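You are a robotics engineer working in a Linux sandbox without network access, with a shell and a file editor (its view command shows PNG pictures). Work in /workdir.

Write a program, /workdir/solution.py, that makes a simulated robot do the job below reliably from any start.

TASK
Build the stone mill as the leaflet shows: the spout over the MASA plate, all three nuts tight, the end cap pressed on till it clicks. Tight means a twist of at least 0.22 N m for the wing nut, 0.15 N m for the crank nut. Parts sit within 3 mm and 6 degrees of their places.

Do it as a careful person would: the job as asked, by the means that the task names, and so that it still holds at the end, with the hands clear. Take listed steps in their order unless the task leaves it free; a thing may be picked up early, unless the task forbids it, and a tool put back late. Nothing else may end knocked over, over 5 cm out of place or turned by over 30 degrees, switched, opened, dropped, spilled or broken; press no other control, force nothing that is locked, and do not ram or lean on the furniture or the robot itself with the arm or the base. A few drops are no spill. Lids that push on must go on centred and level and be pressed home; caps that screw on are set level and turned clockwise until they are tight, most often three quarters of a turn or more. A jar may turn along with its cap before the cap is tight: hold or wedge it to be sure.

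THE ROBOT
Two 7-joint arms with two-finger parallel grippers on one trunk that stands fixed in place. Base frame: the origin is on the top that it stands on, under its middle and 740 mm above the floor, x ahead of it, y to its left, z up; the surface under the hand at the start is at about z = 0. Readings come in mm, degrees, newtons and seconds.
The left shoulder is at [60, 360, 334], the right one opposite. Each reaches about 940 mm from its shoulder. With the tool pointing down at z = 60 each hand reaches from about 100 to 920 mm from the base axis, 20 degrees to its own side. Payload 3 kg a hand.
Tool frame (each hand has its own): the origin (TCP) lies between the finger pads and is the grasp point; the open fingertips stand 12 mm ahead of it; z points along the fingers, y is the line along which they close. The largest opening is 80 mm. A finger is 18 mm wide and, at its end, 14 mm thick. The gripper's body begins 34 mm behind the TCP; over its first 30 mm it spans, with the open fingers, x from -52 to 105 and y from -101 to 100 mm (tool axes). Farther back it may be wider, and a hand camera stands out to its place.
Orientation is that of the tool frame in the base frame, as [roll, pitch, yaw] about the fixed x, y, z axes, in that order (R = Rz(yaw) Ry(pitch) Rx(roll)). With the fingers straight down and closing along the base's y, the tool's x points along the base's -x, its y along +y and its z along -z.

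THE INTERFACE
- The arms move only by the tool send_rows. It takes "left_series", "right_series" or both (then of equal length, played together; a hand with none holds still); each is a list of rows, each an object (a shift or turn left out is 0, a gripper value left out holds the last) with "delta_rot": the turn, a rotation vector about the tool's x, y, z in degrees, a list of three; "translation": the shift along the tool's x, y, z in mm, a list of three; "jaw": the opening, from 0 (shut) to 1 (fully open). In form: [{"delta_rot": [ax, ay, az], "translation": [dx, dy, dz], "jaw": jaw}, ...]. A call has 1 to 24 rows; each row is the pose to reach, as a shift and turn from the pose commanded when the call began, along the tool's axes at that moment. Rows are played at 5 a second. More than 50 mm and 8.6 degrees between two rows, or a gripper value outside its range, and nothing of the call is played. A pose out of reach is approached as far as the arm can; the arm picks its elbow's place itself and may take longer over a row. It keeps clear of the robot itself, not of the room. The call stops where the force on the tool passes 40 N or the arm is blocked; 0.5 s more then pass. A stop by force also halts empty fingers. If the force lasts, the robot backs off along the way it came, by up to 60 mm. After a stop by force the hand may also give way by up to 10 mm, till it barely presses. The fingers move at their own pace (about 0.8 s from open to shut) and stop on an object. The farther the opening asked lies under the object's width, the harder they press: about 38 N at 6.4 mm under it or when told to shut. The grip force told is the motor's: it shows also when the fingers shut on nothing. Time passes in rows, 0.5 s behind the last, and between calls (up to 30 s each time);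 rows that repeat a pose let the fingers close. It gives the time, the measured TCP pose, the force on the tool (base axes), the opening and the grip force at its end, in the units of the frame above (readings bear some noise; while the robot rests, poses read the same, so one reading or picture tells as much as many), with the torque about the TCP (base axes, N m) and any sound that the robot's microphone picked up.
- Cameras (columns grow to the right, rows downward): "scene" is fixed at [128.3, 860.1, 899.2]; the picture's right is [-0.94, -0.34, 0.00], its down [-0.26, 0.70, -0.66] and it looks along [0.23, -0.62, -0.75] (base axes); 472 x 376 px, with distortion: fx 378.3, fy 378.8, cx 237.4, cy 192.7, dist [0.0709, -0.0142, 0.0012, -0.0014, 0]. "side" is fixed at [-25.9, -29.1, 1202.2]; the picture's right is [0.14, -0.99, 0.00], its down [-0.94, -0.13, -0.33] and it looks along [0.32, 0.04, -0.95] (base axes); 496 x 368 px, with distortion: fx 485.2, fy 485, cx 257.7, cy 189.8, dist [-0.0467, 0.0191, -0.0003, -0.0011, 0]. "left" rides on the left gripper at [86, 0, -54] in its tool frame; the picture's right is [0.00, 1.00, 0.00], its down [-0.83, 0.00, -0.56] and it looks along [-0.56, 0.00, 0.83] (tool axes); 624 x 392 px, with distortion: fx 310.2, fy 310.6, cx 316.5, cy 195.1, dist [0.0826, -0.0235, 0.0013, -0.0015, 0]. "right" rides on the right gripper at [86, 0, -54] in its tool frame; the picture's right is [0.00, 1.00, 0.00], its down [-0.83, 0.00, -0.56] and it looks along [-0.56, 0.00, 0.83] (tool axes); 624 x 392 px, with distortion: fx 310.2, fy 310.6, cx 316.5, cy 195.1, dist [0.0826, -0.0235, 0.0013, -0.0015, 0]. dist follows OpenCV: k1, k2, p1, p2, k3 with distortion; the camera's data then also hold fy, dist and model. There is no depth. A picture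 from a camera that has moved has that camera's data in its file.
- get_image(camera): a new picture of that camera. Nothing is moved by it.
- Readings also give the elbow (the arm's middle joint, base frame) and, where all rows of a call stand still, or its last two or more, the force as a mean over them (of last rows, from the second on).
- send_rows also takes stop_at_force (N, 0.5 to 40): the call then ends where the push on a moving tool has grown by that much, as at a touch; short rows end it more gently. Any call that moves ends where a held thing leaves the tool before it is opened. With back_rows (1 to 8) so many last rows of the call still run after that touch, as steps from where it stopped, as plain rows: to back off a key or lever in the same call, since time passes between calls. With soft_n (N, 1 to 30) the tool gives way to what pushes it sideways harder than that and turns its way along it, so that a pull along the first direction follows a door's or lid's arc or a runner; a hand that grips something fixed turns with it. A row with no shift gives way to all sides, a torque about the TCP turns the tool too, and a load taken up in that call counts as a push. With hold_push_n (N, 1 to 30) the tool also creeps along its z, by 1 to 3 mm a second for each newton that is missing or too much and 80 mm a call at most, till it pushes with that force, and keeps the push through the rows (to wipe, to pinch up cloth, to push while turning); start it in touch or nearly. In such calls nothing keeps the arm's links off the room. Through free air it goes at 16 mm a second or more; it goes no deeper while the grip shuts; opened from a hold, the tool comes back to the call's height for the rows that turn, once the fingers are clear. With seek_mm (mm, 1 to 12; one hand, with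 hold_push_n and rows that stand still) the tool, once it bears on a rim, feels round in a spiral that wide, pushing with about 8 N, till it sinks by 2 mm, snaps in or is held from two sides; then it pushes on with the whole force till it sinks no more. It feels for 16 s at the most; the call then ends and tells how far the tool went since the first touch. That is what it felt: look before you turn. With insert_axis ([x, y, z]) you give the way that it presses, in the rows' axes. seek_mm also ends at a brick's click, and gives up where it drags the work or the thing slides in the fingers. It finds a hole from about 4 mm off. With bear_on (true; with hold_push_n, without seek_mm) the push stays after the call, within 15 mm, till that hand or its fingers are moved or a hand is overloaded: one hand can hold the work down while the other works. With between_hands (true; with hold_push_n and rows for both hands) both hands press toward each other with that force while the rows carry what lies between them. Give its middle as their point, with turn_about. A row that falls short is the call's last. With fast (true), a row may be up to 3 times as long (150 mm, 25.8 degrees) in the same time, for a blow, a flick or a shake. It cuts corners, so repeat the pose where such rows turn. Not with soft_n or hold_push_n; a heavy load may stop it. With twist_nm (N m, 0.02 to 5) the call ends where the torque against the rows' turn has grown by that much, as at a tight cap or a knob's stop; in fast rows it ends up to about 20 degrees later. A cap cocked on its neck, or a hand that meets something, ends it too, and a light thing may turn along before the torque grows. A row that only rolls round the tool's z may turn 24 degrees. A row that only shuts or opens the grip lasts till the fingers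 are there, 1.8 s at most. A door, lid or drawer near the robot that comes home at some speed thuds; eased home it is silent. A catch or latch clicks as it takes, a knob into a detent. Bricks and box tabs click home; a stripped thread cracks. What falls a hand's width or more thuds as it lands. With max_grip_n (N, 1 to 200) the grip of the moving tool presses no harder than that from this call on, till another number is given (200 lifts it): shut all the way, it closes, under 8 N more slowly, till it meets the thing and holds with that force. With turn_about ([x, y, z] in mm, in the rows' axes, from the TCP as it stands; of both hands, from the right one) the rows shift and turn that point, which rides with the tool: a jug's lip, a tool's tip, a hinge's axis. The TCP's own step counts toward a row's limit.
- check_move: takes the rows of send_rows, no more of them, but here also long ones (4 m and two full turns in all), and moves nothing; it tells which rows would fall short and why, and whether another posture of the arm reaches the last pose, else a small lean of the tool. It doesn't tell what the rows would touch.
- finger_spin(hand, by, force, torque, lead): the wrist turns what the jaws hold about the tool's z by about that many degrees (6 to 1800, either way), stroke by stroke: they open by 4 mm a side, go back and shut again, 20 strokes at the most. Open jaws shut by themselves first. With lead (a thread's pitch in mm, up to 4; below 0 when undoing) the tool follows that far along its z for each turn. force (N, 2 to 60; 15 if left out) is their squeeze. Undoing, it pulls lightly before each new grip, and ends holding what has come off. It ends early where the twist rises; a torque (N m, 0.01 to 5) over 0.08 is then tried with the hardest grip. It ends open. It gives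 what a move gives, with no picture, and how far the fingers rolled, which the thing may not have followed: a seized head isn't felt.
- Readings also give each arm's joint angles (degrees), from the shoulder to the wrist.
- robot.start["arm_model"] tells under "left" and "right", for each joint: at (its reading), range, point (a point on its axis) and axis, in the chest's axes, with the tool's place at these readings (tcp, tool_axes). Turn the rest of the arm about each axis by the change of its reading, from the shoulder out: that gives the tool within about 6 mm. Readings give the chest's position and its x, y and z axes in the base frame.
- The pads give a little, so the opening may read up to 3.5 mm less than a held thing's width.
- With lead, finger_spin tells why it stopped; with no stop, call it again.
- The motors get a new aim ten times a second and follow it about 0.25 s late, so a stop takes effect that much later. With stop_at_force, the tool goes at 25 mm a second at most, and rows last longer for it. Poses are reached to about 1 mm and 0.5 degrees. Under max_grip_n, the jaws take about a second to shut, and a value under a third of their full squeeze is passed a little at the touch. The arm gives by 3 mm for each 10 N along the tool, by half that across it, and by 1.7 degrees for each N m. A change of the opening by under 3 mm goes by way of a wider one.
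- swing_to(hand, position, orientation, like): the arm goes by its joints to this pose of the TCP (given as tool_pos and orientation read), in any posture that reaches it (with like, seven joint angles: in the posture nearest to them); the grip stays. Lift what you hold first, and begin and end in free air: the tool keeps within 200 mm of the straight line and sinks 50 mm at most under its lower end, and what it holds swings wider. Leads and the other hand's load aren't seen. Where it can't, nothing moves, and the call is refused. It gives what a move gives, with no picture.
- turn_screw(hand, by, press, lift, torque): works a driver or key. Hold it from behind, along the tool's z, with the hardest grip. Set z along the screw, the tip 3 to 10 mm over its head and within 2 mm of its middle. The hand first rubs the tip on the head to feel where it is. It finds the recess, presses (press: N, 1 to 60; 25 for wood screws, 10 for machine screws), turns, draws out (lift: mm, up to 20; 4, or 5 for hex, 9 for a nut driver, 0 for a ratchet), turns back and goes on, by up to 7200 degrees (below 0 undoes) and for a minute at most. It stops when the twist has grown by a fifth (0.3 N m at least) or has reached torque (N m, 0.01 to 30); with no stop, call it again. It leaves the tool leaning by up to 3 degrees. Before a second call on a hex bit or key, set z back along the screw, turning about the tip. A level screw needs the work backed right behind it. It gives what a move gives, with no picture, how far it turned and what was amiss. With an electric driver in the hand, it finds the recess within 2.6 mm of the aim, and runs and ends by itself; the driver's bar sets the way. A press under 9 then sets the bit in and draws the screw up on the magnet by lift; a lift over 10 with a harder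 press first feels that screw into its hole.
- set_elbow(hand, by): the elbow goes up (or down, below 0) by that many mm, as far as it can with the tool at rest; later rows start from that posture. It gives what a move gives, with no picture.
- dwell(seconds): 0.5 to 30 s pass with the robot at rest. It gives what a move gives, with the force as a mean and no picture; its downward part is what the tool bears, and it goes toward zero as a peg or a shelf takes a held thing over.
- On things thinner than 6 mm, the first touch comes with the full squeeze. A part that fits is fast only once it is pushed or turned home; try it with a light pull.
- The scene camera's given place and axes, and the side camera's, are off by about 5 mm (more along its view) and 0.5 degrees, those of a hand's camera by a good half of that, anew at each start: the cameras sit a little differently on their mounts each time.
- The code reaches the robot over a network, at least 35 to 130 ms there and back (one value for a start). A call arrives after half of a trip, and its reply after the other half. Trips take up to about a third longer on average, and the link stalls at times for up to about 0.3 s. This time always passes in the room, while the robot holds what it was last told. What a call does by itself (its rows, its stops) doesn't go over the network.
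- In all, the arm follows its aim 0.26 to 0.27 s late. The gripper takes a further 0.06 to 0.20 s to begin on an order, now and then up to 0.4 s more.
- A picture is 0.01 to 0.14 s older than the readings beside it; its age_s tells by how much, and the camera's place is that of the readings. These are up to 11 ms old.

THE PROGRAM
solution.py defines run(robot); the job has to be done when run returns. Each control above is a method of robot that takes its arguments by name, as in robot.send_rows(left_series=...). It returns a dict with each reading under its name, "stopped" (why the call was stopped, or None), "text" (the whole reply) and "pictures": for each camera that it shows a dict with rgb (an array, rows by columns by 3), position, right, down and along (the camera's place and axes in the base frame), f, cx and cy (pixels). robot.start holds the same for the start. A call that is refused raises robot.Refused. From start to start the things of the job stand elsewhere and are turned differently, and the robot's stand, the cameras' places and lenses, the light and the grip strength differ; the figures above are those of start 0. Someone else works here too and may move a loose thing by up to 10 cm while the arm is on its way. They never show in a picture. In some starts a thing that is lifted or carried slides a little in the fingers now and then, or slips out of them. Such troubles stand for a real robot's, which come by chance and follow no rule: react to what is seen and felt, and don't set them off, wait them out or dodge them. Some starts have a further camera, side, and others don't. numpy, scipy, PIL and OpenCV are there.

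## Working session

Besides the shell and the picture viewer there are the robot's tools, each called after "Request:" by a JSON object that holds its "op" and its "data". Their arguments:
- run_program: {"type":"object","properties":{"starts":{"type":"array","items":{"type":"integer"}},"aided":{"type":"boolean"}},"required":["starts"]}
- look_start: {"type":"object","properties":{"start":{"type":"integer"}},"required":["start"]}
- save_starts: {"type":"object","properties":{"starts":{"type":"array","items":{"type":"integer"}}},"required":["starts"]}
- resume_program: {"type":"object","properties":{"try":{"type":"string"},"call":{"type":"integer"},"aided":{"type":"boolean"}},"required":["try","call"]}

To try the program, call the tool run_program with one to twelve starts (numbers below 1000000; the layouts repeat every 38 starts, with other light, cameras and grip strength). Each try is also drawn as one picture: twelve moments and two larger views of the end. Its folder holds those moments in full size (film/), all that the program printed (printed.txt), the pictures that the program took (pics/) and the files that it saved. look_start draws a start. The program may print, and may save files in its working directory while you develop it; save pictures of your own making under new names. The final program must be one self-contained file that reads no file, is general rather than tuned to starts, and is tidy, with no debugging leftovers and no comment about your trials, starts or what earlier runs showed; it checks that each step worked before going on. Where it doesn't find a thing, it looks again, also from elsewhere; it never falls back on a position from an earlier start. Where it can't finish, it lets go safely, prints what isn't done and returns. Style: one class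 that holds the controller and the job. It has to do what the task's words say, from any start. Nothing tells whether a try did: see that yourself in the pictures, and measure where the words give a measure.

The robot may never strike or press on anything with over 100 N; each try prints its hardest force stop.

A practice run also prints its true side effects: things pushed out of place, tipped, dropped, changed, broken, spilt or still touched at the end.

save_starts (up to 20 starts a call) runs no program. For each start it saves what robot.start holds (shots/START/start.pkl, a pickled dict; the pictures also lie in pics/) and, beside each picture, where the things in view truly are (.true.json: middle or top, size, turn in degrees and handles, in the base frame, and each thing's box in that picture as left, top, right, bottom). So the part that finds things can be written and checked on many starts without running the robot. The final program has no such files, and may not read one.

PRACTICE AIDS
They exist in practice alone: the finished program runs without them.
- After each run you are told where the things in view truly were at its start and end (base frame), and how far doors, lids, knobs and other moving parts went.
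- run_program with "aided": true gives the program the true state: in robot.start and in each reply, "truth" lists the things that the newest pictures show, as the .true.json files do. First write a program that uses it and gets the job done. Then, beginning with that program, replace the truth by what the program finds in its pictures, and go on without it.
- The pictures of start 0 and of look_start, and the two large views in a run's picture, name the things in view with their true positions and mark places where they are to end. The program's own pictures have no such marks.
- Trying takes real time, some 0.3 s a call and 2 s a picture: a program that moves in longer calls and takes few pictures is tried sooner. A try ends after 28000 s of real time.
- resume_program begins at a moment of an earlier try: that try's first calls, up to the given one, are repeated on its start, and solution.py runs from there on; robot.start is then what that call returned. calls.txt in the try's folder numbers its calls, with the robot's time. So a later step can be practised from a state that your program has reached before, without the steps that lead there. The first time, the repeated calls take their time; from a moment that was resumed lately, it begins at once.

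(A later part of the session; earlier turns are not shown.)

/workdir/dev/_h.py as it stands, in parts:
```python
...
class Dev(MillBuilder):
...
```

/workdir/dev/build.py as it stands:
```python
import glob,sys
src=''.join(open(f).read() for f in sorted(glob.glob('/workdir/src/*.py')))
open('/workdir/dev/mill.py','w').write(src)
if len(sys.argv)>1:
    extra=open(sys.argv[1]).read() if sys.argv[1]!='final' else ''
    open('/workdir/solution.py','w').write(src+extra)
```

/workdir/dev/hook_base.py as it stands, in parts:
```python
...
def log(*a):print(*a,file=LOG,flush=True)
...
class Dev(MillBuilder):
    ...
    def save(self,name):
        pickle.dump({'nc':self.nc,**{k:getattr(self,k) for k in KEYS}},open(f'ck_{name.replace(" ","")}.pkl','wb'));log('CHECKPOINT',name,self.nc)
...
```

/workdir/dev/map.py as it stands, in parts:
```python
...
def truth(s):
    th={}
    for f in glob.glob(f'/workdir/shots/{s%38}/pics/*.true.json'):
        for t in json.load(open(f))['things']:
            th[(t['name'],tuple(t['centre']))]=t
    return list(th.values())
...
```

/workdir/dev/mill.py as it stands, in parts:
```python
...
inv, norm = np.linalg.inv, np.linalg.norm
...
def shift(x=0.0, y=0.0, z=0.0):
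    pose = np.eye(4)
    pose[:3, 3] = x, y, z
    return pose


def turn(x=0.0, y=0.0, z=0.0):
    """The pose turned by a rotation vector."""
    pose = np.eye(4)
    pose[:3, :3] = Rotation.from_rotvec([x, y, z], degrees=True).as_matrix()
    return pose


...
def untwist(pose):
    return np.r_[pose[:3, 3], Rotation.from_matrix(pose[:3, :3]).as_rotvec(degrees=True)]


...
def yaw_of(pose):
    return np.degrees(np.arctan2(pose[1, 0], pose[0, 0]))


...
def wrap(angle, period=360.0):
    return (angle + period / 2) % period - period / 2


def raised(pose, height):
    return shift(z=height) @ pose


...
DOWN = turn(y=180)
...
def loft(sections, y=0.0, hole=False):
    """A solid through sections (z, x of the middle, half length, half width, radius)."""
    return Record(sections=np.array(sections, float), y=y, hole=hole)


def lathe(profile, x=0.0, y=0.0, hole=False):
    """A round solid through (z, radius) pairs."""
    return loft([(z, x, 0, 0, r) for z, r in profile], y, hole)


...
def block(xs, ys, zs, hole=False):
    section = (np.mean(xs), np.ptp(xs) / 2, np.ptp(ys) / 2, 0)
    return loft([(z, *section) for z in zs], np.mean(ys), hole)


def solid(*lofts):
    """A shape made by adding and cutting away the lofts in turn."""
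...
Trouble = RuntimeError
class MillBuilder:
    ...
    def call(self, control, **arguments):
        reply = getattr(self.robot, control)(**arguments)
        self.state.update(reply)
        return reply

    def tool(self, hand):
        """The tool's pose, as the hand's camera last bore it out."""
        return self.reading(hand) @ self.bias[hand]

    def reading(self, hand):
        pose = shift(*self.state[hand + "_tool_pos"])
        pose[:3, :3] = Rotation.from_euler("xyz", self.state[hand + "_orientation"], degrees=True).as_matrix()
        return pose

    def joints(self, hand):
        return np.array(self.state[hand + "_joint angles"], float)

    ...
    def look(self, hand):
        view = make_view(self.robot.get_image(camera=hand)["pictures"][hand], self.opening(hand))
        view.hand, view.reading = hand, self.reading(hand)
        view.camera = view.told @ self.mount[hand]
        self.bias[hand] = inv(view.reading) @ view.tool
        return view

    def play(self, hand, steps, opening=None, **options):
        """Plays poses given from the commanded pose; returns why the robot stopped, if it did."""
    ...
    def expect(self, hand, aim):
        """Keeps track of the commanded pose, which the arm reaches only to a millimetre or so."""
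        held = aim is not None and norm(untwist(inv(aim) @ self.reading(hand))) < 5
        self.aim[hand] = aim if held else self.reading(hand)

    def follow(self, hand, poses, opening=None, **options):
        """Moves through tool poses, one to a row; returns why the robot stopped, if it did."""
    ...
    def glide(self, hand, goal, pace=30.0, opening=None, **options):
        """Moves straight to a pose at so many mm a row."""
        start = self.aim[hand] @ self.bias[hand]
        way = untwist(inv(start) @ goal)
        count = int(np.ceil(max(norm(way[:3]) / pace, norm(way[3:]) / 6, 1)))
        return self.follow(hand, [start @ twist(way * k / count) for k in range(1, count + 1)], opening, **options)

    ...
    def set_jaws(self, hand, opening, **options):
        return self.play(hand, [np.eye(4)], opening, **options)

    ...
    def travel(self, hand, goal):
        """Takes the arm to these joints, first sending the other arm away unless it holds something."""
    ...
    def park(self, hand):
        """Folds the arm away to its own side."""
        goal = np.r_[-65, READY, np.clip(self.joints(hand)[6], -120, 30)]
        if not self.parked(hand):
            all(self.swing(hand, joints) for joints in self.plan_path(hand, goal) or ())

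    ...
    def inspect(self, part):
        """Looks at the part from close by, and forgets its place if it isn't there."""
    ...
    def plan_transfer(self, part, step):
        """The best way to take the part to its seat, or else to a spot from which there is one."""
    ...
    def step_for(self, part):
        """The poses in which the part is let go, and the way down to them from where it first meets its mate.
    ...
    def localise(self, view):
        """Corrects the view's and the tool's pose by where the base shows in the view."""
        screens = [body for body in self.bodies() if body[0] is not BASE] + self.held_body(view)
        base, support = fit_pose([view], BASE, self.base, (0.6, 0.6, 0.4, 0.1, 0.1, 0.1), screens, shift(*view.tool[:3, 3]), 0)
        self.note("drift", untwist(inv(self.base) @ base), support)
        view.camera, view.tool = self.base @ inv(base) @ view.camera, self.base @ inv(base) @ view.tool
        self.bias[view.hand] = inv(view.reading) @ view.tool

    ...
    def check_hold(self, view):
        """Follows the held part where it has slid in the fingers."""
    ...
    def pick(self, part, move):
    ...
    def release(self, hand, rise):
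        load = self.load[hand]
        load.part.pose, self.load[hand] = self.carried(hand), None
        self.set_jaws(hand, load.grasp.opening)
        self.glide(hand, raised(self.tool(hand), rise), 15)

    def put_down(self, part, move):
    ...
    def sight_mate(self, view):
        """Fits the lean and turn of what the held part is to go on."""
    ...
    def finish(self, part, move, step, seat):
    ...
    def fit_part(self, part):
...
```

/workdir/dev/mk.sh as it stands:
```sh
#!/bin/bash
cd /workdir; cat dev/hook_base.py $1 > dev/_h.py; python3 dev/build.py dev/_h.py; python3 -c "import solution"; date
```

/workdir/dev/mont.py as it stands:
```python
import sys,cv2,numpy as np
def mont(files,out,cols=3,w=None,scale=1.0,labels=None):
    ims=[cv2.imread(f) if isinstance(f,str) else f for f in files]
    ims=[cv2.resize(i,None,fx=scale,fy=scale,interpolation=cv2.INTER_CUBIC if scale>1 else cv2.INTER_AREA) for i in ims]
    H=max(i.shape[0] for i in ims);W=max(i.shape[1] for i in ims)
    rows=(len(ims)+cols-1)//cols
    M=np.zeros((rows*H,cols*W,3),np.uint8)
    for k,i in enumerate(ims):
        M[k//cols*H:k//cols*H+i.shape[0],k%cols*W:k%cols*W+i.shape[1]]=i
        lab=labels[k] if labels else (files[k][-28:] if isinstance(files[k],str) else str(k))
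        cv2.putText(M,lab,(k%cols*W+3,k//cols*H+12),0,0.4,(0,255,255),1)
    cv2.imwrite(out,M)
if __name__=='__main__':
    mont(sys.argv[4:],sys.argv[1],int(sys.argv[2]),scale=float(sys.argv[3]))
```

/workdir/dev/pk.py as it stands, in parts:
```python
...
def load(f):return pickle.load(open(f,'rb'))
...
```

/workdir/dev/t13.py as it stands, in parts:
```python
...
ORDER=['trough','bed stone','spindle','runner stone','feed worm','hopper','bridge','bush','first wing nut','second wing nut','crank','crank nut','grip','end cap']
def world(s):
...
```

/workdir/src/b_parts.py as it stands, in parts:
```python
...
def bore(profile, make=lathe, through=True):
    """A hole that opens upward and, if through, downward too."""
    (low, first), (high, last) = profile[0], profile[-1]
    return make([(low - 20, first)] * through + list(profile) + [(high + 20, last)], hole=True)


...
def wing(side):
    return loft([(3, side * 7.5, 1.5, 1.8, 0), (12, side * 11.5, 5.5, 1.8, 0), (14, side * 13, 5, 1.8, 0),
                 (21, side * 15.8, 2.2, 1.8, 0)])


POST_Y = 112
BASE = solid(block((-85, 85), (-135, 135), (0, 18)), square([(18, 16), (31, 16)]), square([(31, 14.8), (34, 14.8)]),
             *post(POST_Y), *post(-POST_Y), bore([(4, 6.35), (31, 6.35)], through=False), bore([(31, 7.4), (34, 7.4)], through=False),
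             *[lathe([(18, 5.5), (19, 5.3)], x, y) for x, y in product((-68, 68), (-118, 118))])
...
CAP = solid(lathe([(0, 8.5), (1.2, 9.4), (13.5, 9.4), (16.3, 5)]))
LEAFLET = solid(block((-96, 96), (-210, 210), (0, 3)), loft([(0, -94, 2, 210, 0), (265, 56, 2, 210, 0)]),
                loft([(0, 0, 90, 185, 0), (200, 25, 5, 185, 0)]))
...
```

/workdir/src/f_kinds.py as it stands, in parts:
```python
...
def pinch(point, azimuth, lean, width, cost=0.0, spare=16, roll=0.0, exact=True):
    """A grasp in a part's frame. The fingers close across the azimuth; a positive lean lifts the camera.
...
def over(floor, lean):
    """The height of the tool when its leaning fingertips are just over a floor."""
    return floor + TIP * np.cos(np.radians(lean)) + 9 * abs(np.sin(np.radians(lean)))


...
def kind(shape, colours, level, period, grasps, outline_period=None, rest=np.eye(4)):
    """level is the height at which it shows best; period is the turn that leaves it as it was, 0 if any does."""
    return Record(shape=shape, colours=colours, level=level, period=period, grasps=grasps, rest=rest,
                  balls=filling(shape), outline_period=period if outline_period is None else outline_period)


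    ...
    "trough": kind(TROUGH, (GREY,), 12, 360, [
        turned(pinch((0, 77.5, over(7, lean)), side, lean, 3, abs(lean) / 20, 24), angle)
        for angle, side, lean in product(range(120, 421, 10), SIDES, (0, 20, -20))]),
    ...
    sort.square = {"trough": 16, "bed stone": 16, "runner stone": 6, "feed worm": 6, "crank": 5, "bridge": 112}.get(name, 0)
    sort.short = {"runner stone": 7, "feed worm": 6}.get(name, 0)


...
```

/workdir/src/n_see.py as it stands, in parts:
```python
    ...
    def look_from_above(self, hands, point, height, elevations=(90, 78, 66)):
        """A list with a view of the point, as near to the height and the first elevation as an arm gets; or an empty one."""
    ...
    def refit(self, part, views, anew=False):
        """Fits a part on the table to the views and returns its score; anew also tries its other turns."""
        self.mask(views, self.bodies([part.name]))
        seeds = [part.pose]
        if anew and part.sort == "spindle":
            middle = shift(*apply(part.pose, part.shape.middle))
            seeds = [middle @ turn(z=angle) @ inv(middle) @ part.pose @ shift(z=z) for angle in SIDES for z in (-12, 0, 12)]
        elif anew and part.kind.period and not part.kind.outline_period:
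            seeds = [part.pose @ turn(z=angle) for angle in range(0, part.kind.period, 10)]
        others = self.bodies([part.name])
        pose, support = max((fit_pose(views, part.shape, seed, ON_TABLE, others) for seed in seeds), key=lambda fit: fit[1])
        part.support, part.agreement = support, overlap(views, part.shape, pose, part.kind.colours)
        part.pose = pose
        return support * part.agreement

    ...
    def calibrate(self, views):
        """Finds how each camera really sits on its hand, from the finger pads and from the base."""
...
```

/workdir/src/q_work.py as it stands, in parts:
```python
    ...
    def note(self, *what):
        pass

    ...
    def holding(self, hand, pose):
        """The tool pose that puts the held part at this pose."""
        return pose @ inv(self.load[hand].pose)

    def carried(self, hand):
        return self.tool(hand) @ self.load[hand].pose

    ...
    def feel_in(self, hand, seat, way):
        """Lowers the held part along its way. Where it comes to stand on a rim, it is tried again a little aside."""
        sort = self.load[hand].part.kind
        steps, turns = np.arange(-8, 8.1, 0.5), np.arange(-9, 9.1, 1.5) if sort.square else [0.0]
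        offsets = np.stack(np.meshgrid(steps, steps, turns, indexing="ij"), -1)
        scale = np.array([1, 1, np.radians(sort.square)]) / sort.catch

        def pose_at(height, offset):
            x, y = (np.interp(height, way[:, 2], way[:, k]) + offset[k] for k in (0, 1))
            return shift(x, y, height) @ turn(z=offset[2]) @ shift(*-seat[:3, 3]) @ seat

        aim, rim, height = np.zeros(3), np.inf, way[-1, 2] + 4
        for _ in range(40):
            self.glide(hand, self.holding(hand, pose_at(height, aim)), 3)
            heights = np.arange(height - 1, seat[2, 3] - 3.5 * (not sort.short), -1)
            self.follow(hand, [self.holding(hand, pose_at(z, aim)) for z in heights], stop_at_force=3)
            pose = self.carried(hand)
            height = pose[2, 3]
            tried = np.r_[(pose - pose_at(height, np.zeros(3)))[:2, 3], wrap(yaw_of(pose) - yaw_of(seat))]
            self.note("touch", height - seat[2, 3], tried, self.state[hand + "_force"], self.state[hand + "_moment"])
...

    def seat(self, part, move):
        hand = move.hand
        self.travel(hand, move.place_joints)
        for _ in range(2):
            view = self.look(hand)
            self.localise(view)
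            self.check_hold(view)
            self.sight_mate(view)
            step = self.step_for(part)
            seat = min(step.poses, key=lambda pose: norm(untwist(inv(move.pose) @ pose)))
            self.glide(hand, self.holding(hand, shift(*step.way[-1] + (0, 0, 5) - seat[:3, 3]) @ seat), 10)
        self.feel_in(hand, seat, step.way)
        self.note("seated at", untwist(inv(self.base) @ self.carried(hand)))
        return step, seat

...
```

View /workdir/v/a.png

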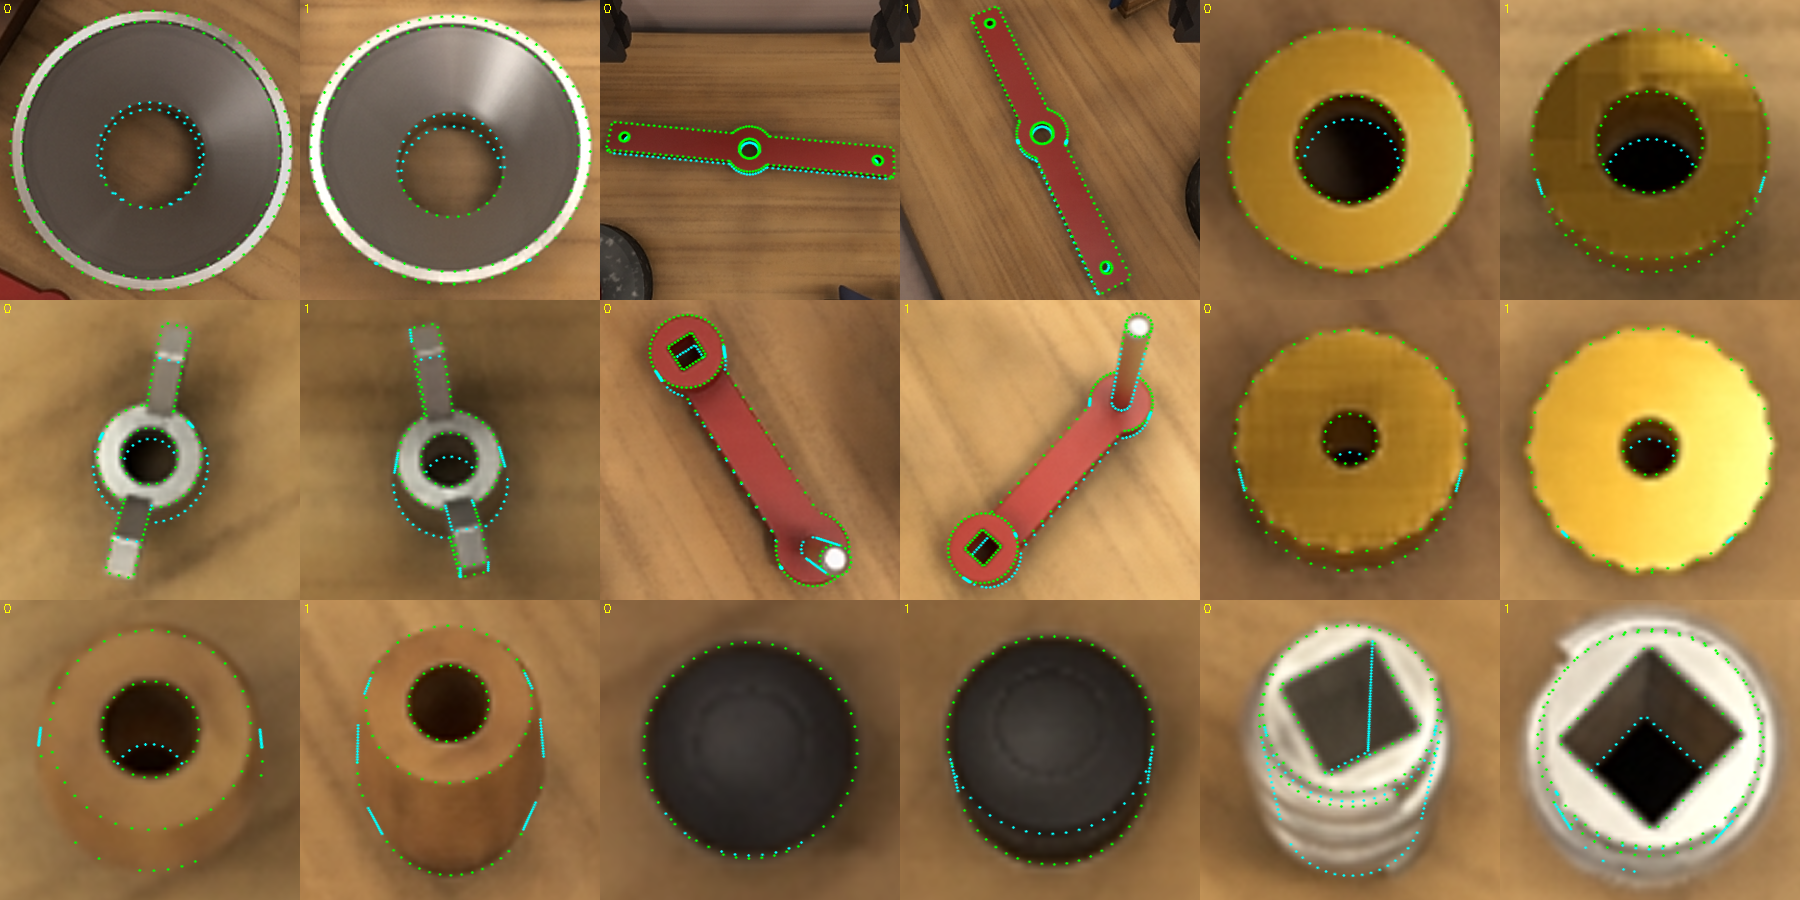

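```bash
cd /workdir; python3 - <<'E'
s=open('src/b_parts.py').read()
old=s[s.index("WORM = "):s.index("LEAFLET = ")]
s=s.replace(old,'''WORM = solid(lathe([(0, 12.2), (45, 12.2)]), lathe([(45, 11), (50, 11)]), bore([(0, 6.65), (50, 6.65)], square))
HOPPER = solid(lathe([(0, 29.5), (18.5, 29.5), (50, 58.9), (54, 58.9)]), bore([(0, 26.3), (18.5, 26.3), (50, 54.4), (54, 54.4)]))
BRIDGE = solid(block((-125.5, 125.5), (-13, 13), (0, 12)), lathe([(0, 21), (12, 21)]), bore([(0, 9.1), (12, 9.1)]),
               *[lathe([(z, 4.1) for z in (-20, 0, 12, 32)], x, hole=True) for x in (-POST_Y, POST_Y)])
BUSH = solid(lathe([(0, 7.8), (2.5, 7.8)]), lathe([(2.5, 9), (13, 9)]), lathe([(13, 14), (22, 14)]), bore([(0, 6.2), (22, 6.2)]))
WING_NUT = solid(lathe([(0, 8.9), (12, 7.55)]), wing(1), wing(-1), bore([(0, 4.1), (12, 4.1)]))
CRANK_ARM = 75.5
CRANK = solid(lathe([(0, 12), (18, 12)]), block((-CRANK_ARM, 0), (-8, 8), (0, 9.3)),
              lathe([(0, 12), (9.3, 12)], -CRANK_ARM), lathe([(9.3, 3.75), (73.3, 3.75)], -CRANK_ARM),
              bore([(0, 4.5), (18, 4.5)], square))
CRANK_NUT = solid(lathe([(0, 8.5), (5.5, 8.5)]), lathe([(5.5, 13), (16, 13)]), bore([(0, 3), (16, 3)]))
GRIP = solid(lathe([(0, 10.5), (8, 12.6), (28, 13.8), (47, 12.3), (55.3, 10.5)]), bore([(0, 5), (55.3, 5)]))
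CAP = solid(lathe([(0, 8.4), (1.2, 9.4), (13.6, 9.4), (15.8, 5.7)]))
''')
s=s.replace("loft([(3, side * 7.5, 1.5, 1.8, 0), (12, side * 11.5, 5.5, 1.8, 0), (14, side * 13, 5, 1.8, 0),\n                 (21, side * 15.8, 2.2, 1.8, 0)])","loft([(3.2, side * 7.5, 1.5, 2, 0), (11.3, side * 11.5, 5.5, 2, 0), (14.8, side * 13, 5, 2, 0),\n                 (20.7, side * 15.3, 2.5, 2, 0)])")
open('src/b_parts.py','w').write(s)
s=open('src/f_kinds.py').read()
s=s.replace("pinch((0, 77.5, over(7, lean))","pinch((0, 78.1, over(5.5, lean))")
s=s.replace('''    sort.short = {"runner stone": 7, "feed worm": 6}.get(name, 0)
''','''    sort.short = {"runner stone": 7, "feed worm": 6}.get(name, 0)
''')
open('src/f_kinds.py','w').write(s)
s=open('src/n_see.py').read()
s=s.replace("for angle in range(0, part.kind.period, 10)]","for angle in range(0, 180, 15)]")
open('src/n_see.py','w').write(s)
s=open('src/q_work.py').read()
old=s[s.index("        aim, rim, height = np.zeros(3)"):s.index("    def seat(self")]
s=s.replace(old,'''        def touch(offset, start):
            heights = np.arange(start, seat[2, 3] - 3.5 * (not sort.short) - 0.5, -1)
            self.follow(hand, [self.holding(hand, pose_at(z, offset)) for z in heights], stop_at_force=3)
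            pose = self.carried(hand)
            tried = np.r_[(pose - pose_at(pose[2, 3], np.zeros(3)))[:2, 3], wrap(yaw_of(pose) - yaw_of(seat))]
            self.note("touch", pose[2, 3] - seat[2, 3], tried, self.state[hand + "_force"])
            return tried, pose[2, 3]

        rim = np.inf
        tried, height = touch(np.zeros(3), way[-1, 2] + 3)
        for _ in range(30):
            if height < seat[2, 3] + 2:
                return
            if height < rim - 1.8:
                middle = tried if np.isfinite(rim) else 0
                chances, rim = (1 + (((offsets - middle) / (1.2, 1.2, 1.5)) ** 2).sum(-1) / 4) ** -3, height
            before = height
            self.wiggle(hand, lambda offset, depth: pose_at(height - depth, tried + offset))
            tried, height = touch(tried, self.carried(hand)[2, 3] - 0.5)
            if height > before - 1.8 and height >= seat[2, 3] + 2:
                chances *= 1 - 0.8 * np.exp(-(((offsets - tried) * scale) ** 2).sum(-1) ** 2)
                aim = offsets.reshape(-1, 3)[ndimage.gaussian_filter(chances, (2, 2, 0.7), mode="constant").argmax()]
                self.follow(hand, [self.holding(hand, pose_at(height + 3, offset)) for offset in (tried, tried, aim)])
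                tried, height = touch(aim, height + 2)
        raise Trouble(f"the {self.load[hand].part.name} would not go down")

    def wiggle(self, hand, pose_at):
        angles = np.arange(16) * np.pi / 4
        radii = np.interp(np.arange(16), (0, 4, 12, 15), (0.3, 1.2, 1.2, 0))
        self.follow(hand, [self.holding(hand, pose_at(r * np.array([np.cos(a), np.sin(a), 0]), 1.2)) for a, r in zip(angles, radii)])

''')
s=s.replace("/ sort.catch\n","/ 1.6\n")
open('src/q_work.py','w').write(s)
s=open('dev/hook_base.py').read()
s+='''    def cheat(self):
        s=self.s=int(os.getcwd().split('_start')[1].split('/')[0]);w=pickle.load(open('/workdir/dev/worlds.pkl','rb'))[s%38]
        self.base=w['base'];self.wall=w['wall'];bx,by=self.base[:2,3]
        self.fixtures={'base':(BASE,self.base),'leaflet':(LEAFLET,w['leaflet']),'div':(solid(block((-96,96),(-55,2),(0,88)),lathe([(0,102),(52,60)],190,-194),lathe([(0,90),(58,60)],-60,-179)),shift(bx+30,by-506))}
        for n,P in w['parts'].items():self.parts[n].pose=P;self.parts[n].proven=True
        self.park('right');views=[]
        for h,k in(('left',1),('right',-1)):
            for d in((-100,120*k,0),(60,0,0),(-60,-60*k,0)):views+=self.look_from_above([h],self.base[:3,3]+d,380)
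        self.calibrate(views);self.fixtures['base']=(BASE,self.base);log('CAL',self.base[:2,3],yaw_of(self.base),[untwist(m) for m in self.mount.values()]);self.save('cheat')
'''
open('dev/hook_base.py','w').write(s)
E
python3 dev/build.py; cd dev; python3 - <<'E'
from t13 import *
W={}
for s in range(38):
    b=world(s);W[s]=dict(base=b.base,wall=b.wall,leaflet=b.fixtures['leaflet'][1],parts={n:p.pose for n,p in b.parts.items()})
pickle.dump(W,open('worlds.pkl','wb'))
print({t['name']:t['size'] for t in truth(1)})
print({s:tuple(W[s]['base'][:2,3].astype(int).tolist()) for s in W})
E
python3 t13.py 6 10 2>&1 | cut -c1-420
```

```text
6 [335  30] 38s pre 5 11s | trough r-0(2) | bed l12(4) | spindle l68(3) | runner r42b(2) | feedwor r56(7)>l44b(2) | hopper r-0(0) | bridge r-0(1) | bush r-0(6) | firstwi r-0(1) | secondw l40(5)>r-0(1) | crank l-0(2) | cranknu r-0(0) | grip l-0(0) | endcap r-0(2)
10 [ 385 -120] 41s pre 5 11s | trough r-0(2) | bed l12(4) | spindle r-60b(2) | runner r42b(2) | feedwor l-0(2)>r56b(1) 8s | hopper r-0(0) | bridge r-0(2) | bush l-0(4) | firstwi l-0(1) | secondw l-0(1) | crank r40(5) | cranknu r-0(0) | grip r-40b(3)>l-0(0) | endcap r-0(4)Traceback (most recent call last):
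  File "<stdin>", line 4, in <module>
  File "/workdir/dev/t13.py", line 9, in world
    else:bx,by={1:(335,30),5:(335,30),17:(335,30),18:(385,80),28:(385,280),29:(385,-20),31:(385,380)}[s]
               ~~~~~~~~~~~~~~~~~~~~~~~~~~~~~~~~~~~~~~~~~~~~~~~~~~~~~~~~~~~~~~~~~~~~~~~~~~~~~~~~~~~~~~^^^
KeyError: 23
```

```bash
cd /workdir/dev; python3 - <<'E'
from map import truth
for s in range(38):
    T={t['name']:t for t in truth(s)}
    if 'narrow divider' not in T:print(s,T['mill spindle']['centre'],T.get('stone mill leaflet',{}).get('centre'),[ (n,t['centre']) for n,t in T.items() if 'divider' in n or 'base' in n or 'pot' in n])
print({t['name']:t['size'] for t in truth(1)})
E
```

```text
1 [210.0, 45.0, 6.0] [589.0, 26.0, 133.0] []
5 [205.0, 51.0, 6.0] [589.0, 30.0, 133.0] []
17 [257.0, 97.0, 6.0] [639.0, 80.0, 133.0] []
23 [259.0, 240.0, 6.0] [633.0, 173.0, 133.0] []
28 [262.0, 149.0, 6.0] [635.0, 208.0, 133.0] []
29 [219.0, -56.0, 6.0] [638.0, -13.0, 133.0] []
31 [258.0, 363.0, 6.0] [641.0, 396.0, 133.0] []
{'masa trough': [158.0, 187.0, 24.0], 'bed stone': [109.0, 109.0, 30.0], 'mill spindle': [12.0, 12.0, 190.0], 'runner stone': [108.0, 108.0, 44.0], 'feed worm': [26.0, 26.0, 50.0], 'corn hopper': [116.0, 116.0, 54.0], 'mill bridge': [252.0, 41.0, 12.0], 'bearing bush': [27.0, 28.0, 22.0], 'mill crank': [98.0, 23.0, 74.0], 'crank grip': [26.0, 26.0, 55.0], 'wing nut': [36.0, 17.0, 21.0], 'crank nut': [25.0, 25.0, 16.0], 'end cap': [19.0, 19.0, 16.0], 'stone mill leaflet': [420.0, 193.0, 265.0]}
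```

```bash
cd /workdir/dev; sed -i 's/{1:(335,30),5:(335,30),17:(335,30),18:(385,80),28:(385,280),29:(385,-20),31:(385,380)}/{1:(335,30),5:(335,30),17:(385,80),23:(385,180),28:(385,180),29:(385,-20),31:(385,380)}/' t13.py; python3 - <<'E'
from t13 import *
W={}
for s in range(38):
    b=world(s);W[s]=dict(base=b.base,wall=b.wall,leaflet=b.fixtures['leaflet'][1],parts={n:p.pose for n,p in b.parts.items()})
pickle.dump(W,open('worlds.pkl','wb'))
print({s:tuple(W[s]['base'][:2,3].astype(int).tolist()) for s in W})
E
cd ..; cat > dev/h8.py <<'E'
def tryit(f,*a):
    try:f(*a);return True
    except Exception:log(traceback.format_exc());print('ERR',f.__name__);return False
def carry(b,p):
    b.tag=p.name;log('PART',p.name)
    while True:
        m=b.plan_transfer(p,b.step_for(p));b.note('plan',p.name,m.hand,m.final,m.cost,untwist(m.grasp.pose@DOWN));b.pick(p,m)
        if m.final:return m
        b.put_down(p,m)
def hover(b,p,m):
    h=m.hand;b.travel(h,m.place_joints)
    for _ in range(2):
        v=b.look(h);b.localise(v);b.check_hold(v);b.sight_mate(v);st=b.step_for(p)
        seat=min(st.poses,key=lambda P:norm(untwist(inv(m.pose)@P)))
        b.glide(h,b.holding(h,shift(*st.way[-1]+(0,0,5)-seat[:3,3])@seat),10)
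    return st,seat
def taps(b,h,seat,depth,n):
    for k in range(n):
        b.glide(h,b.holding(h,raised(seat,-depth)),1,stop_at_force=3);P=b.carried(h);b.note('tap',untwist(inv(seat)@P),b.state[h+'_force'])
        if k<n-1:b.glide(h,b.holding(h,raised(seat,P[2,3]-seat[2,3]+3)),3)
def nut(b,own):
    p=min((b.parts[n] for n in ORDER[8:10]),key=b.hold_cost);m=carry(b,p);h=m.hand;st,seat=hover(b,p,m);b.save('nuthover')
    taps(b,h,seat,14,4);b.look(h)
    if own:
        for k in range(8):
            q=b.joints(h)[6];room=min(330,(b.arms[h].limits[1][6]-q-8))
            log('room',room,b.arms[h].limits[:,6],b.arms[h].axes[6]@b.arms[h].tool[:3,2])
            n=int(room/23)+1;s=b.play(h,[turn(z=room*(i+1)/n) for i in range(n)],hold_push_n=3,twist_nm=.3)
            b.look(h)
            if s:break
            b.load[h]=None;b.set_jaws(h,55);b.play(h,[turn(z=-24*(i+1)) for i in range(15)] if b.joints(h)[6]-360>b.arms[h].limits[0][6]+3 else [turn(z=-22.5*(i+1)) for i in range(8)]);b.set_jaws(h,0)
    else:
        b.load[h]=None
        for k in range(3):
            r=b.call('finger_spin',hand=h,by=720,force=20,torque=.3,lead=2);log(r['text'][-500:]);b.look(h)
    b.load[h]=None;b.expect(h,None);b.set_jaws(h,55);b.glide(h,raised(b.tool(h),60));b.look(h);p.pose=seat;p.seated=True;b.save('nut')
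def gripcap(b):
    c=b.parts['crank'];b.inspect(c);c.seated=True
    b.fit_part(b.parts['grip'])
    p=b.parts['end cap'];m=carry(b,p);h=m.hand;st,seat=hover(b,p,m);b.save('caphover')
    taps(b,h,seat,10,3);b.look(h)
    for f in(8,15,25):
        b.glide(h,raised(b.tool(h),-12),1,stop_at_force=f);b.note('press',untwist(inv(seat)@b.carried(h)))
    b.look(h);b.release(h,50);b.look(h)
def creep(b):
    h='right';b.glide(h,raised(b.tool(h),100))
    for n in(1,2,4,4,1):
        T=b.reading(h);b.play(h,[np.eye(4)]*n,hold_push_n=3);b.note('creep',untwist(inv(T)@b.reading(h)))
    b.expect(h,None)
def trough(b):
    p=b.parts['trough'];m=carry(b,p);h=m.hand
    for k in range(3):
        b.check_hold(b.look(h));b.note('hang',untwist(b.load[h].pose@m.grasp.pose),b.state['t'])
        if k<2:b.call('dwell',seconds=6)
    b.finish(p,m,*b.seat(p,m));b.save('trough')
def chain(b,names):
    for n in names:b.fit_part(b.parts[n])
def run(robot):
    b=Dev(robot);b.cheat()
    if b.s in(6,10):
        if b.s==6:tryit(creep,b)
        b.tag='room';tryit(b.make_room) and tryit(trough,b) and tryit(chain,b,ORDER[1:5])
    else:
        tryit(nut,b,b.s==1);b.load={h:None for h in b.HANDS};tryit(gripcap,b)
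E
dev/mk.sh dev/h8.py
```

```text
{0: (385, 80), 1: (335, 30), 2: (335, 30), 3: (385, 380), 4: (385, 80), 5: (335, 30), 6: (335, 30), 7: (385, 80), 8: (385, 380), 9: (335, -70), 10: (385, -120), 11: (385, 80), 12: (385, -20), 13: (385, 480), 14: (385, -20), 15: (385, 80), 16: (385, 30), 17: (385, 80), 18: (385, -20), 19: (385, 380), 20: (385, 130), 21: (385, -20), 22: (335, -20), 23: (385, 180), 24: (385, -20), 25: (335, 30), 26: (385, 380), 27: (385, 380), 28: (385, 180), 29: (385, -20), 30: (385, 80), 31: (385, 380), 32: (385, 80), 33: (385, 80), 34: (385, 80), 35: (335, -70), 36: (385, 380), 37: (385, -120)}
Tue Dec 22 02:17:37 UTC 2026
```

Request:
{"op": "run_program", "data": {"starts": [6,10,1,26]}}

```text
start 6: the program ran to its end; ended at 123 s after 60 calls; force stops 0; side effects: sm spindle is still touched; picture: runs/016_start6/film.png
truly, at the start (base frame, mm): masa trough middle [302.0, 272.0, 12.0], turned 162.0 degrees; bed stone middle [491.0, 386.0, 15.0], turned -87.0 degrees; mill spindle middle [189.0, 46.0, 6.0], turned 92.0 degrees; runner stone middle [435.0, -247.0, 22.0], turned -90.0 degrees; feed worm middle [634.0, -176.0, 25.0], turned -170.0 degrees; corn hopper middle [250.0, -209.0, 27.0], turned -95.0 degrees; mill bridge middle [524.0, -356.0, 6.0], turned 0.0 degrees; bearing bush middle [363.0, -406.0, 11.0], turned -145.0 degrees; mill crank middle [100.0, -101.0, 37.0], turned -83.0 degrees; crank grip middle [538.0, 493.0, 28.0], turned -51.0 degrees; wing nut middle [108.0, 154.0, 11.0], turned 97.0 degrees; wing nut middle [261.0, 493.0, 11.0], turned 159.0 degrees; crank nut middle [554.0, -435.0, 8.0], turned -136.0 degrees; end cap middle [231.0, 131.0, 8.0], turned -79.0 degrees; stone mill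 leaflet middle [550.0, 79.0, 133.0], turned -95.0 degrees; narrow divider middle [365.0, -476.0, 48.0], turned 0.0 degrees
truly, at the end (base frame, mm): masa trough middle [302.0, 272.0, 12.0], turned 162.0 degrees; bed stone middle [491.0, 386.0, 15.0], turned -87.0 degrees; mill spindle middle [309.0, -347.0, 145.0], turned -128.0 degrees; runner stone middle [435.0, -247.0, 22.0], turned -90.0 degrees; feed worm middle [634.0, -176.0, 25.0], turned -170.0 degrees; corn hopper middle [250.0, -209.0, 27.0], turned -95.0 degrees; mill bridge middle [524.0, -356.0, 6.0], turned 0.0 degrees; bearing bush middle [363.0, -406.0, 11.0], turned -145.0 degrees; mill crank middle [100.0, -101.0, 37.0], turned -83.0 degrees; crank grip middle [538.0, 493.0, 28.0], turned -51.0 degrees; wing nut middle [108.0, 154.0, 11.0], turned 97.0 degrees; wing nut middle [261.0, 493.0, 11.0], turned 159.0 degrees; crank nut middle [554.0, -435.0, 8.0], turned -136.0 degrees; end cap middle [231.0, 131.0, 8.0], turned -79.0 degrees; narrow divider middle [365.0, -476.0, 48.0], turned 0.0 degrees; wide divider middle [365.0, -524.0, 48.0], turned 0.0 degrees
ERR make_room

start 10: the program ran to its end; ended at 383 s after 190 calls; force stops 0; side effects: sm trough is still touched; picture: runs/016_start10/film.png
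truly, at the start (base frame, mm): masa trough middle [328.0, 176.0, 12.0], turned -68.0 degrees; bed stone middle [621.0, 220.0, 15.0], turned 88.0 degrees; mill spindle middle [262.0, -119.0, 6.0], turned 89.0 degrees; runner stone middle [421.0, -334.0, 22.0], turned -66.0 degrees; feed worm middle [509.0, -63.0, 25.0], turned 145.0 degrees; corn hopper middle [390.0, -500.0, 27.0], turned -154.0 degrees; mill bridge middle [649.0, -576.0, 6.0], turned 108.0 degrees; bearing bush middle [82.0, -121.0, 11.0], turned -75.0 degrees; mill crank middle [158.0, -491.0, 37.0], turned 162.0 degrees; crank grip middle [384.0, 32.0, 28.0], turned -64.0 degrees; wing nut middle [221.0, -222.0, 11.0], turned 82.0 degrees; wing nut middle [141.0, -82.0, 11.0], turned 98.0 degrees; crank nut middle [545.0, -497.0, 8.0], turned 4.0 degrees; end cap middle [86.0, 71.0, 8.0], turned -8.0 degrees; stone mill leaflet middle [643.0, -158.0, 133.0], turned -90.0 degrees; narrow divider middle [415.0, -626.0, 48.0], turned 0.0 degrees
truly, at the end (base frame, mm): masa trough middle [372.0, -121.0, 44.0], turned -92.0 degrees; bed stone middle [621.0, 220.0, 15.0], turned 88.0 degrees; mill spindle middle [484.0, 231.0, 6.0], turned -45.0 degrees; runner stone middle [421.0, -334.0, 22.0], turned -66.0 degrees; feed worm middle [509.0, -63.0, 25.0], turned 145.0 degrees; corn hopper middle [390.0, -500.0, 27.0], turned -154.0 degrees; mill bridge middle [649.0, -576.0, 6.0], turned 108.0 degrees; bearing bush middle [82.0, -121.0, 11.0], turned -75.0 degrees; mill crank middle [158.0, -491.0, 37.0], turned 162.0 degrees; crank grip middle [384.0, 32.0, 28.0], turned -64.0 degrees; wing nut middle [221.0, -222.0, 11.0], turned 82.0 degrees; wing nut middle [141.0, -82.0, 11.0], turned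 98.0 degrees; crank nut middle [545.0, -497.0, 8.0], turned 4.0 degrees; end cap middle [86.0, 71.0, 8.0], turned -8.0 degrees; stone mill leaflet middle [643.0, -158.0, 133.0], turned -90.0 degrees; steaming rack middle [355.0, -805.0, 29.0], turned -90.0 degrees
ERR trough

start 1: the program ran to its end; ended at 317 s after 184 calls; force stops 0; side effects: none; picture: runs/016_start1/film.png
truly, at the start (base frame, mm): masa trough middle [271.0, 383.0, 12.0], turned 66.0 degrees; bed stone middle [554.0, 335.0, 15.0], turned 154.0 degrees; mill spindle middle [210.0, 45.0, 6.0], turned 95.0 degrees; runner stone middle [450.0, -271.0, 22.0], turned -108.0 degrees; feed worm middle [400.0, 226.0, 25.0], turned -128.0 degrees; corn hopper middle [293.0, -200.0, 27.0], turned 174.0 degrees; mill bridge middle [568.0, -404.0, 6.0], turned 85.0 degrees; bearing bush middle [119.0, -163.0, 11.0], turned -79.0 degrees; mill crank middle [197.0, -157.0, 37.0], turned -87.0 degrees; crank grip middle [423.0, 402.0, 28.0], turned -129.0 degrees; wing nut middle [137.0, 46.0, 11.0], turned 134.0 degrees; wing nut middle [279.0, 220.0, 11.0], turned -118.0 degrees; crank nut middle [123.0, -8.0, 8.0], turned -14.0 degrees; end cap middle [189.0, 197.0, 8.0], turned -177.0 degrees; stone mill leaflet middle [589.0, 26.0, 133.0], turned -90.0 degrees
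truly, at the end (base frame, mm): masa trough middle [271.0, 383.0, 12.0], turned 66.0 degrees; bed stone middle [554.0, 335.0, 15.0], turned 154.0 degrees; mill spindle middle [210.0, 45.0, 6.0], turned 95.0 degrees; runner stone middle [450.0, -271.0, 22.0], turned -108.0 degrees; feed worm middle [400.0, 226.0, 25.0], turned -128.0 degrees; corn hopper middle [293.0, -200.0, 27.0], turned 174.0 degrees; mill bridge middle [568.0, -404.0, 6.0], turned 85.0 degrees; bearing bush middle [119.0, -163.0, 11.0], turned -79.0 degrees; mill crank middle [197.0, -158.0, 37.0], turned -87.0 degrees; crank grip middle [199.0, -196.0, 37.0], turned 152.0 degrees; wing nut middle [137.0, 46.0, 11.0], turned 134.0 degrees; wing nut middle [335.0, 142.0, 166.0], turned -34.0 degrees; crank nut middle [123.0, -8.0, 8.0], turned -14.0 degrees; end cap middle [446.0, 216.0, 8.0], turned 178.0 degrees; narrow divider middle [365.0, -476.0, 48.0], turned 0.0 degrees; divider holder middle [365.0, -500.0, 11.0], turned 0.0 degrees

start 26: the program ran to its end; ended at 227 s after 124 calls; force stops 0; side effects: none; picture: runs/016_start26/film.png
truly, at the start (base frame, mm): masa trough middle [138.0, 654.0, 12.0], turned -66.0 degrees; bed stone middle [517.0, 694.0, 15.0], turned -63.0 degrees; mill spindle middle [257.0, 397.0, 6.0], turned 87.0 degrees; runner stone middle [509.0, 105.0, 22.0], turned -88.0 degrees; feed worm middle [679.0, 126.0, 25.0], turned 120.0 degrees; corn hopper middle [216.0, 123.0, 27.0], turned -44.0 degrees; mill bridge middle [532.0, -63.0, 6.0], turned 0.0 degrees; bearing bush middle [638.0, 72.0, 11.0], turned -158.0 degrees; mill crank middle [282.0, -51.0, 37.0], turned 153.0 degrees; crank grip middle [574.0, 855.0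, 28.0], turned 25.0 degrees; wing nut middle [175.0, 480.0, 11.0], turned -61.0 degrees; wing nut middle [485.0, 866.0, 11.0], turned -163.0 degrees; crank nut middle [175.0, 270.0, 8.0], turned -173.0 degrees; end cap middle [413.0, 598.0, 8.0], turned -20.0 degrees; narrow divider middle [415.0, -126.0, 48.0], turned 0.0 degrees; stone mill leaflet middle [639.0, 380.0, 133.0], turned -90.0 degrees
truly, at the end (base frame, mm): masa trough middle [138.0, 654.0, 12.0], turned -66.0 degrees; bed stone middle [517.0, 694.0, 15.0], turned -63.0 degrees; mill spindle middle [257.0, 397.0, 6.0], turned 87.0 degrees; runner stone middle [509.0, 105.0, 22.0], turned -88.0 degrees; feed worm middle [679.0, 126.0, 25.0], turned 120.0 degrees; corn hopper middle [216.0, 123.0, 27.0], turned -44.0 degrees; mill bridge middle [532.0, -63.0, 6.0], turned 0.0 degrees; bearing bush middle [638.0, 72.0, 11.0], turned -158.0 degrees; mill crank middle [283.0, -53.0, 37.0], turned 152.0 degrees; crank grip middle [249.0, -35.0, 37.0], turned -43.0 degrees; wing nut middle [175.0, 480.0, 11.0], turned -61.0 degrees; wing nut middle [354.0, 404.0, 25.0], turned -103.0 degrees; crank nut middle [175.0, 270.0, 8.0], turned -173.0 degrees; end cap middle [250.0, -35.0, 73.0], turned -56.0 degrees; narrow divider middle [415.0, -126.0, 48.0], turned 0.0 degrees; wide divider middle [415.0, -174.0, 48.0], turned 0.0 degrees
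truly, parts that move: pink mailer right lid wing turns from 90 (shut) to 0 (open) degrees: 0 at the start, 0 to 0 on the way, 0 at the end
```

```bash
cd /workdir; ls; ls src dev runs | head -150; wc -l src/*.py
```

```text
dev
pics
runs
shots
solution.py
src
start0
v
dev:
__pycache__
_h.py
ba.py
build.py
cal.pkl
cam.py
dv.py
ex.py
h1.py
h2.py
h3.py
h4.py
h5.py
h6.py
h7.py
h8.py
hook_base.py
lay.py
lg.py
likeerr.py
map.py
meas.py
mill.py
mill_old.py
mk.sh
mont.py
ov.py
pf.py
pk.py
rings.py
t1.py
t10.py
t11.py
t12.py
t13.py
t14.py
t15.py
t15.sh
t16.py
t17.py
t18.py
t19.py
t2.py
t20.py
t21.py
t22.py
t23.py
t24.py
t25.py
t3.py
t4.py
t5.py
t6.py
t7.py
t8.py
t9.py
worlds.pkl

runs:
003_start0
004_start0
005_start0
006_start0
007_start0
007_start13
008_start1
008_start10
008_start15
008_start19
008_start26
008_start3
008_start31
008_start37
008_start5
008_start6
008_start7
008_start8
009_start0
009_start1
009_start12
009_start16
009_start17
009_start2
009_start4
009_start9
010_start0
011_start0
012_start1
012_start4
013_start1
013_start4
014_start1
015_start1
016_start1
016_start10
016_start26
016_start6

src:
a_geom.py
b_parts.py
c_arm.py
d_vision.py
e_find.py
f_kinds.py
m_motion.py
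n_see.py
o_plan.py
p_steps.py
q_work.py
  145 src/a_geom.py
   53 src/b_parts.py
  154 src/c_arm.py
  285 src/d_vision.py
  198 src/e_find.py
   84 src/f_kinds.py
  280 src/m_motion.py
  221 src/n_see.py
  111 src/o_plan.py
   41 src/p_steps.py
  190 src/q_work.py
 1762 total
```

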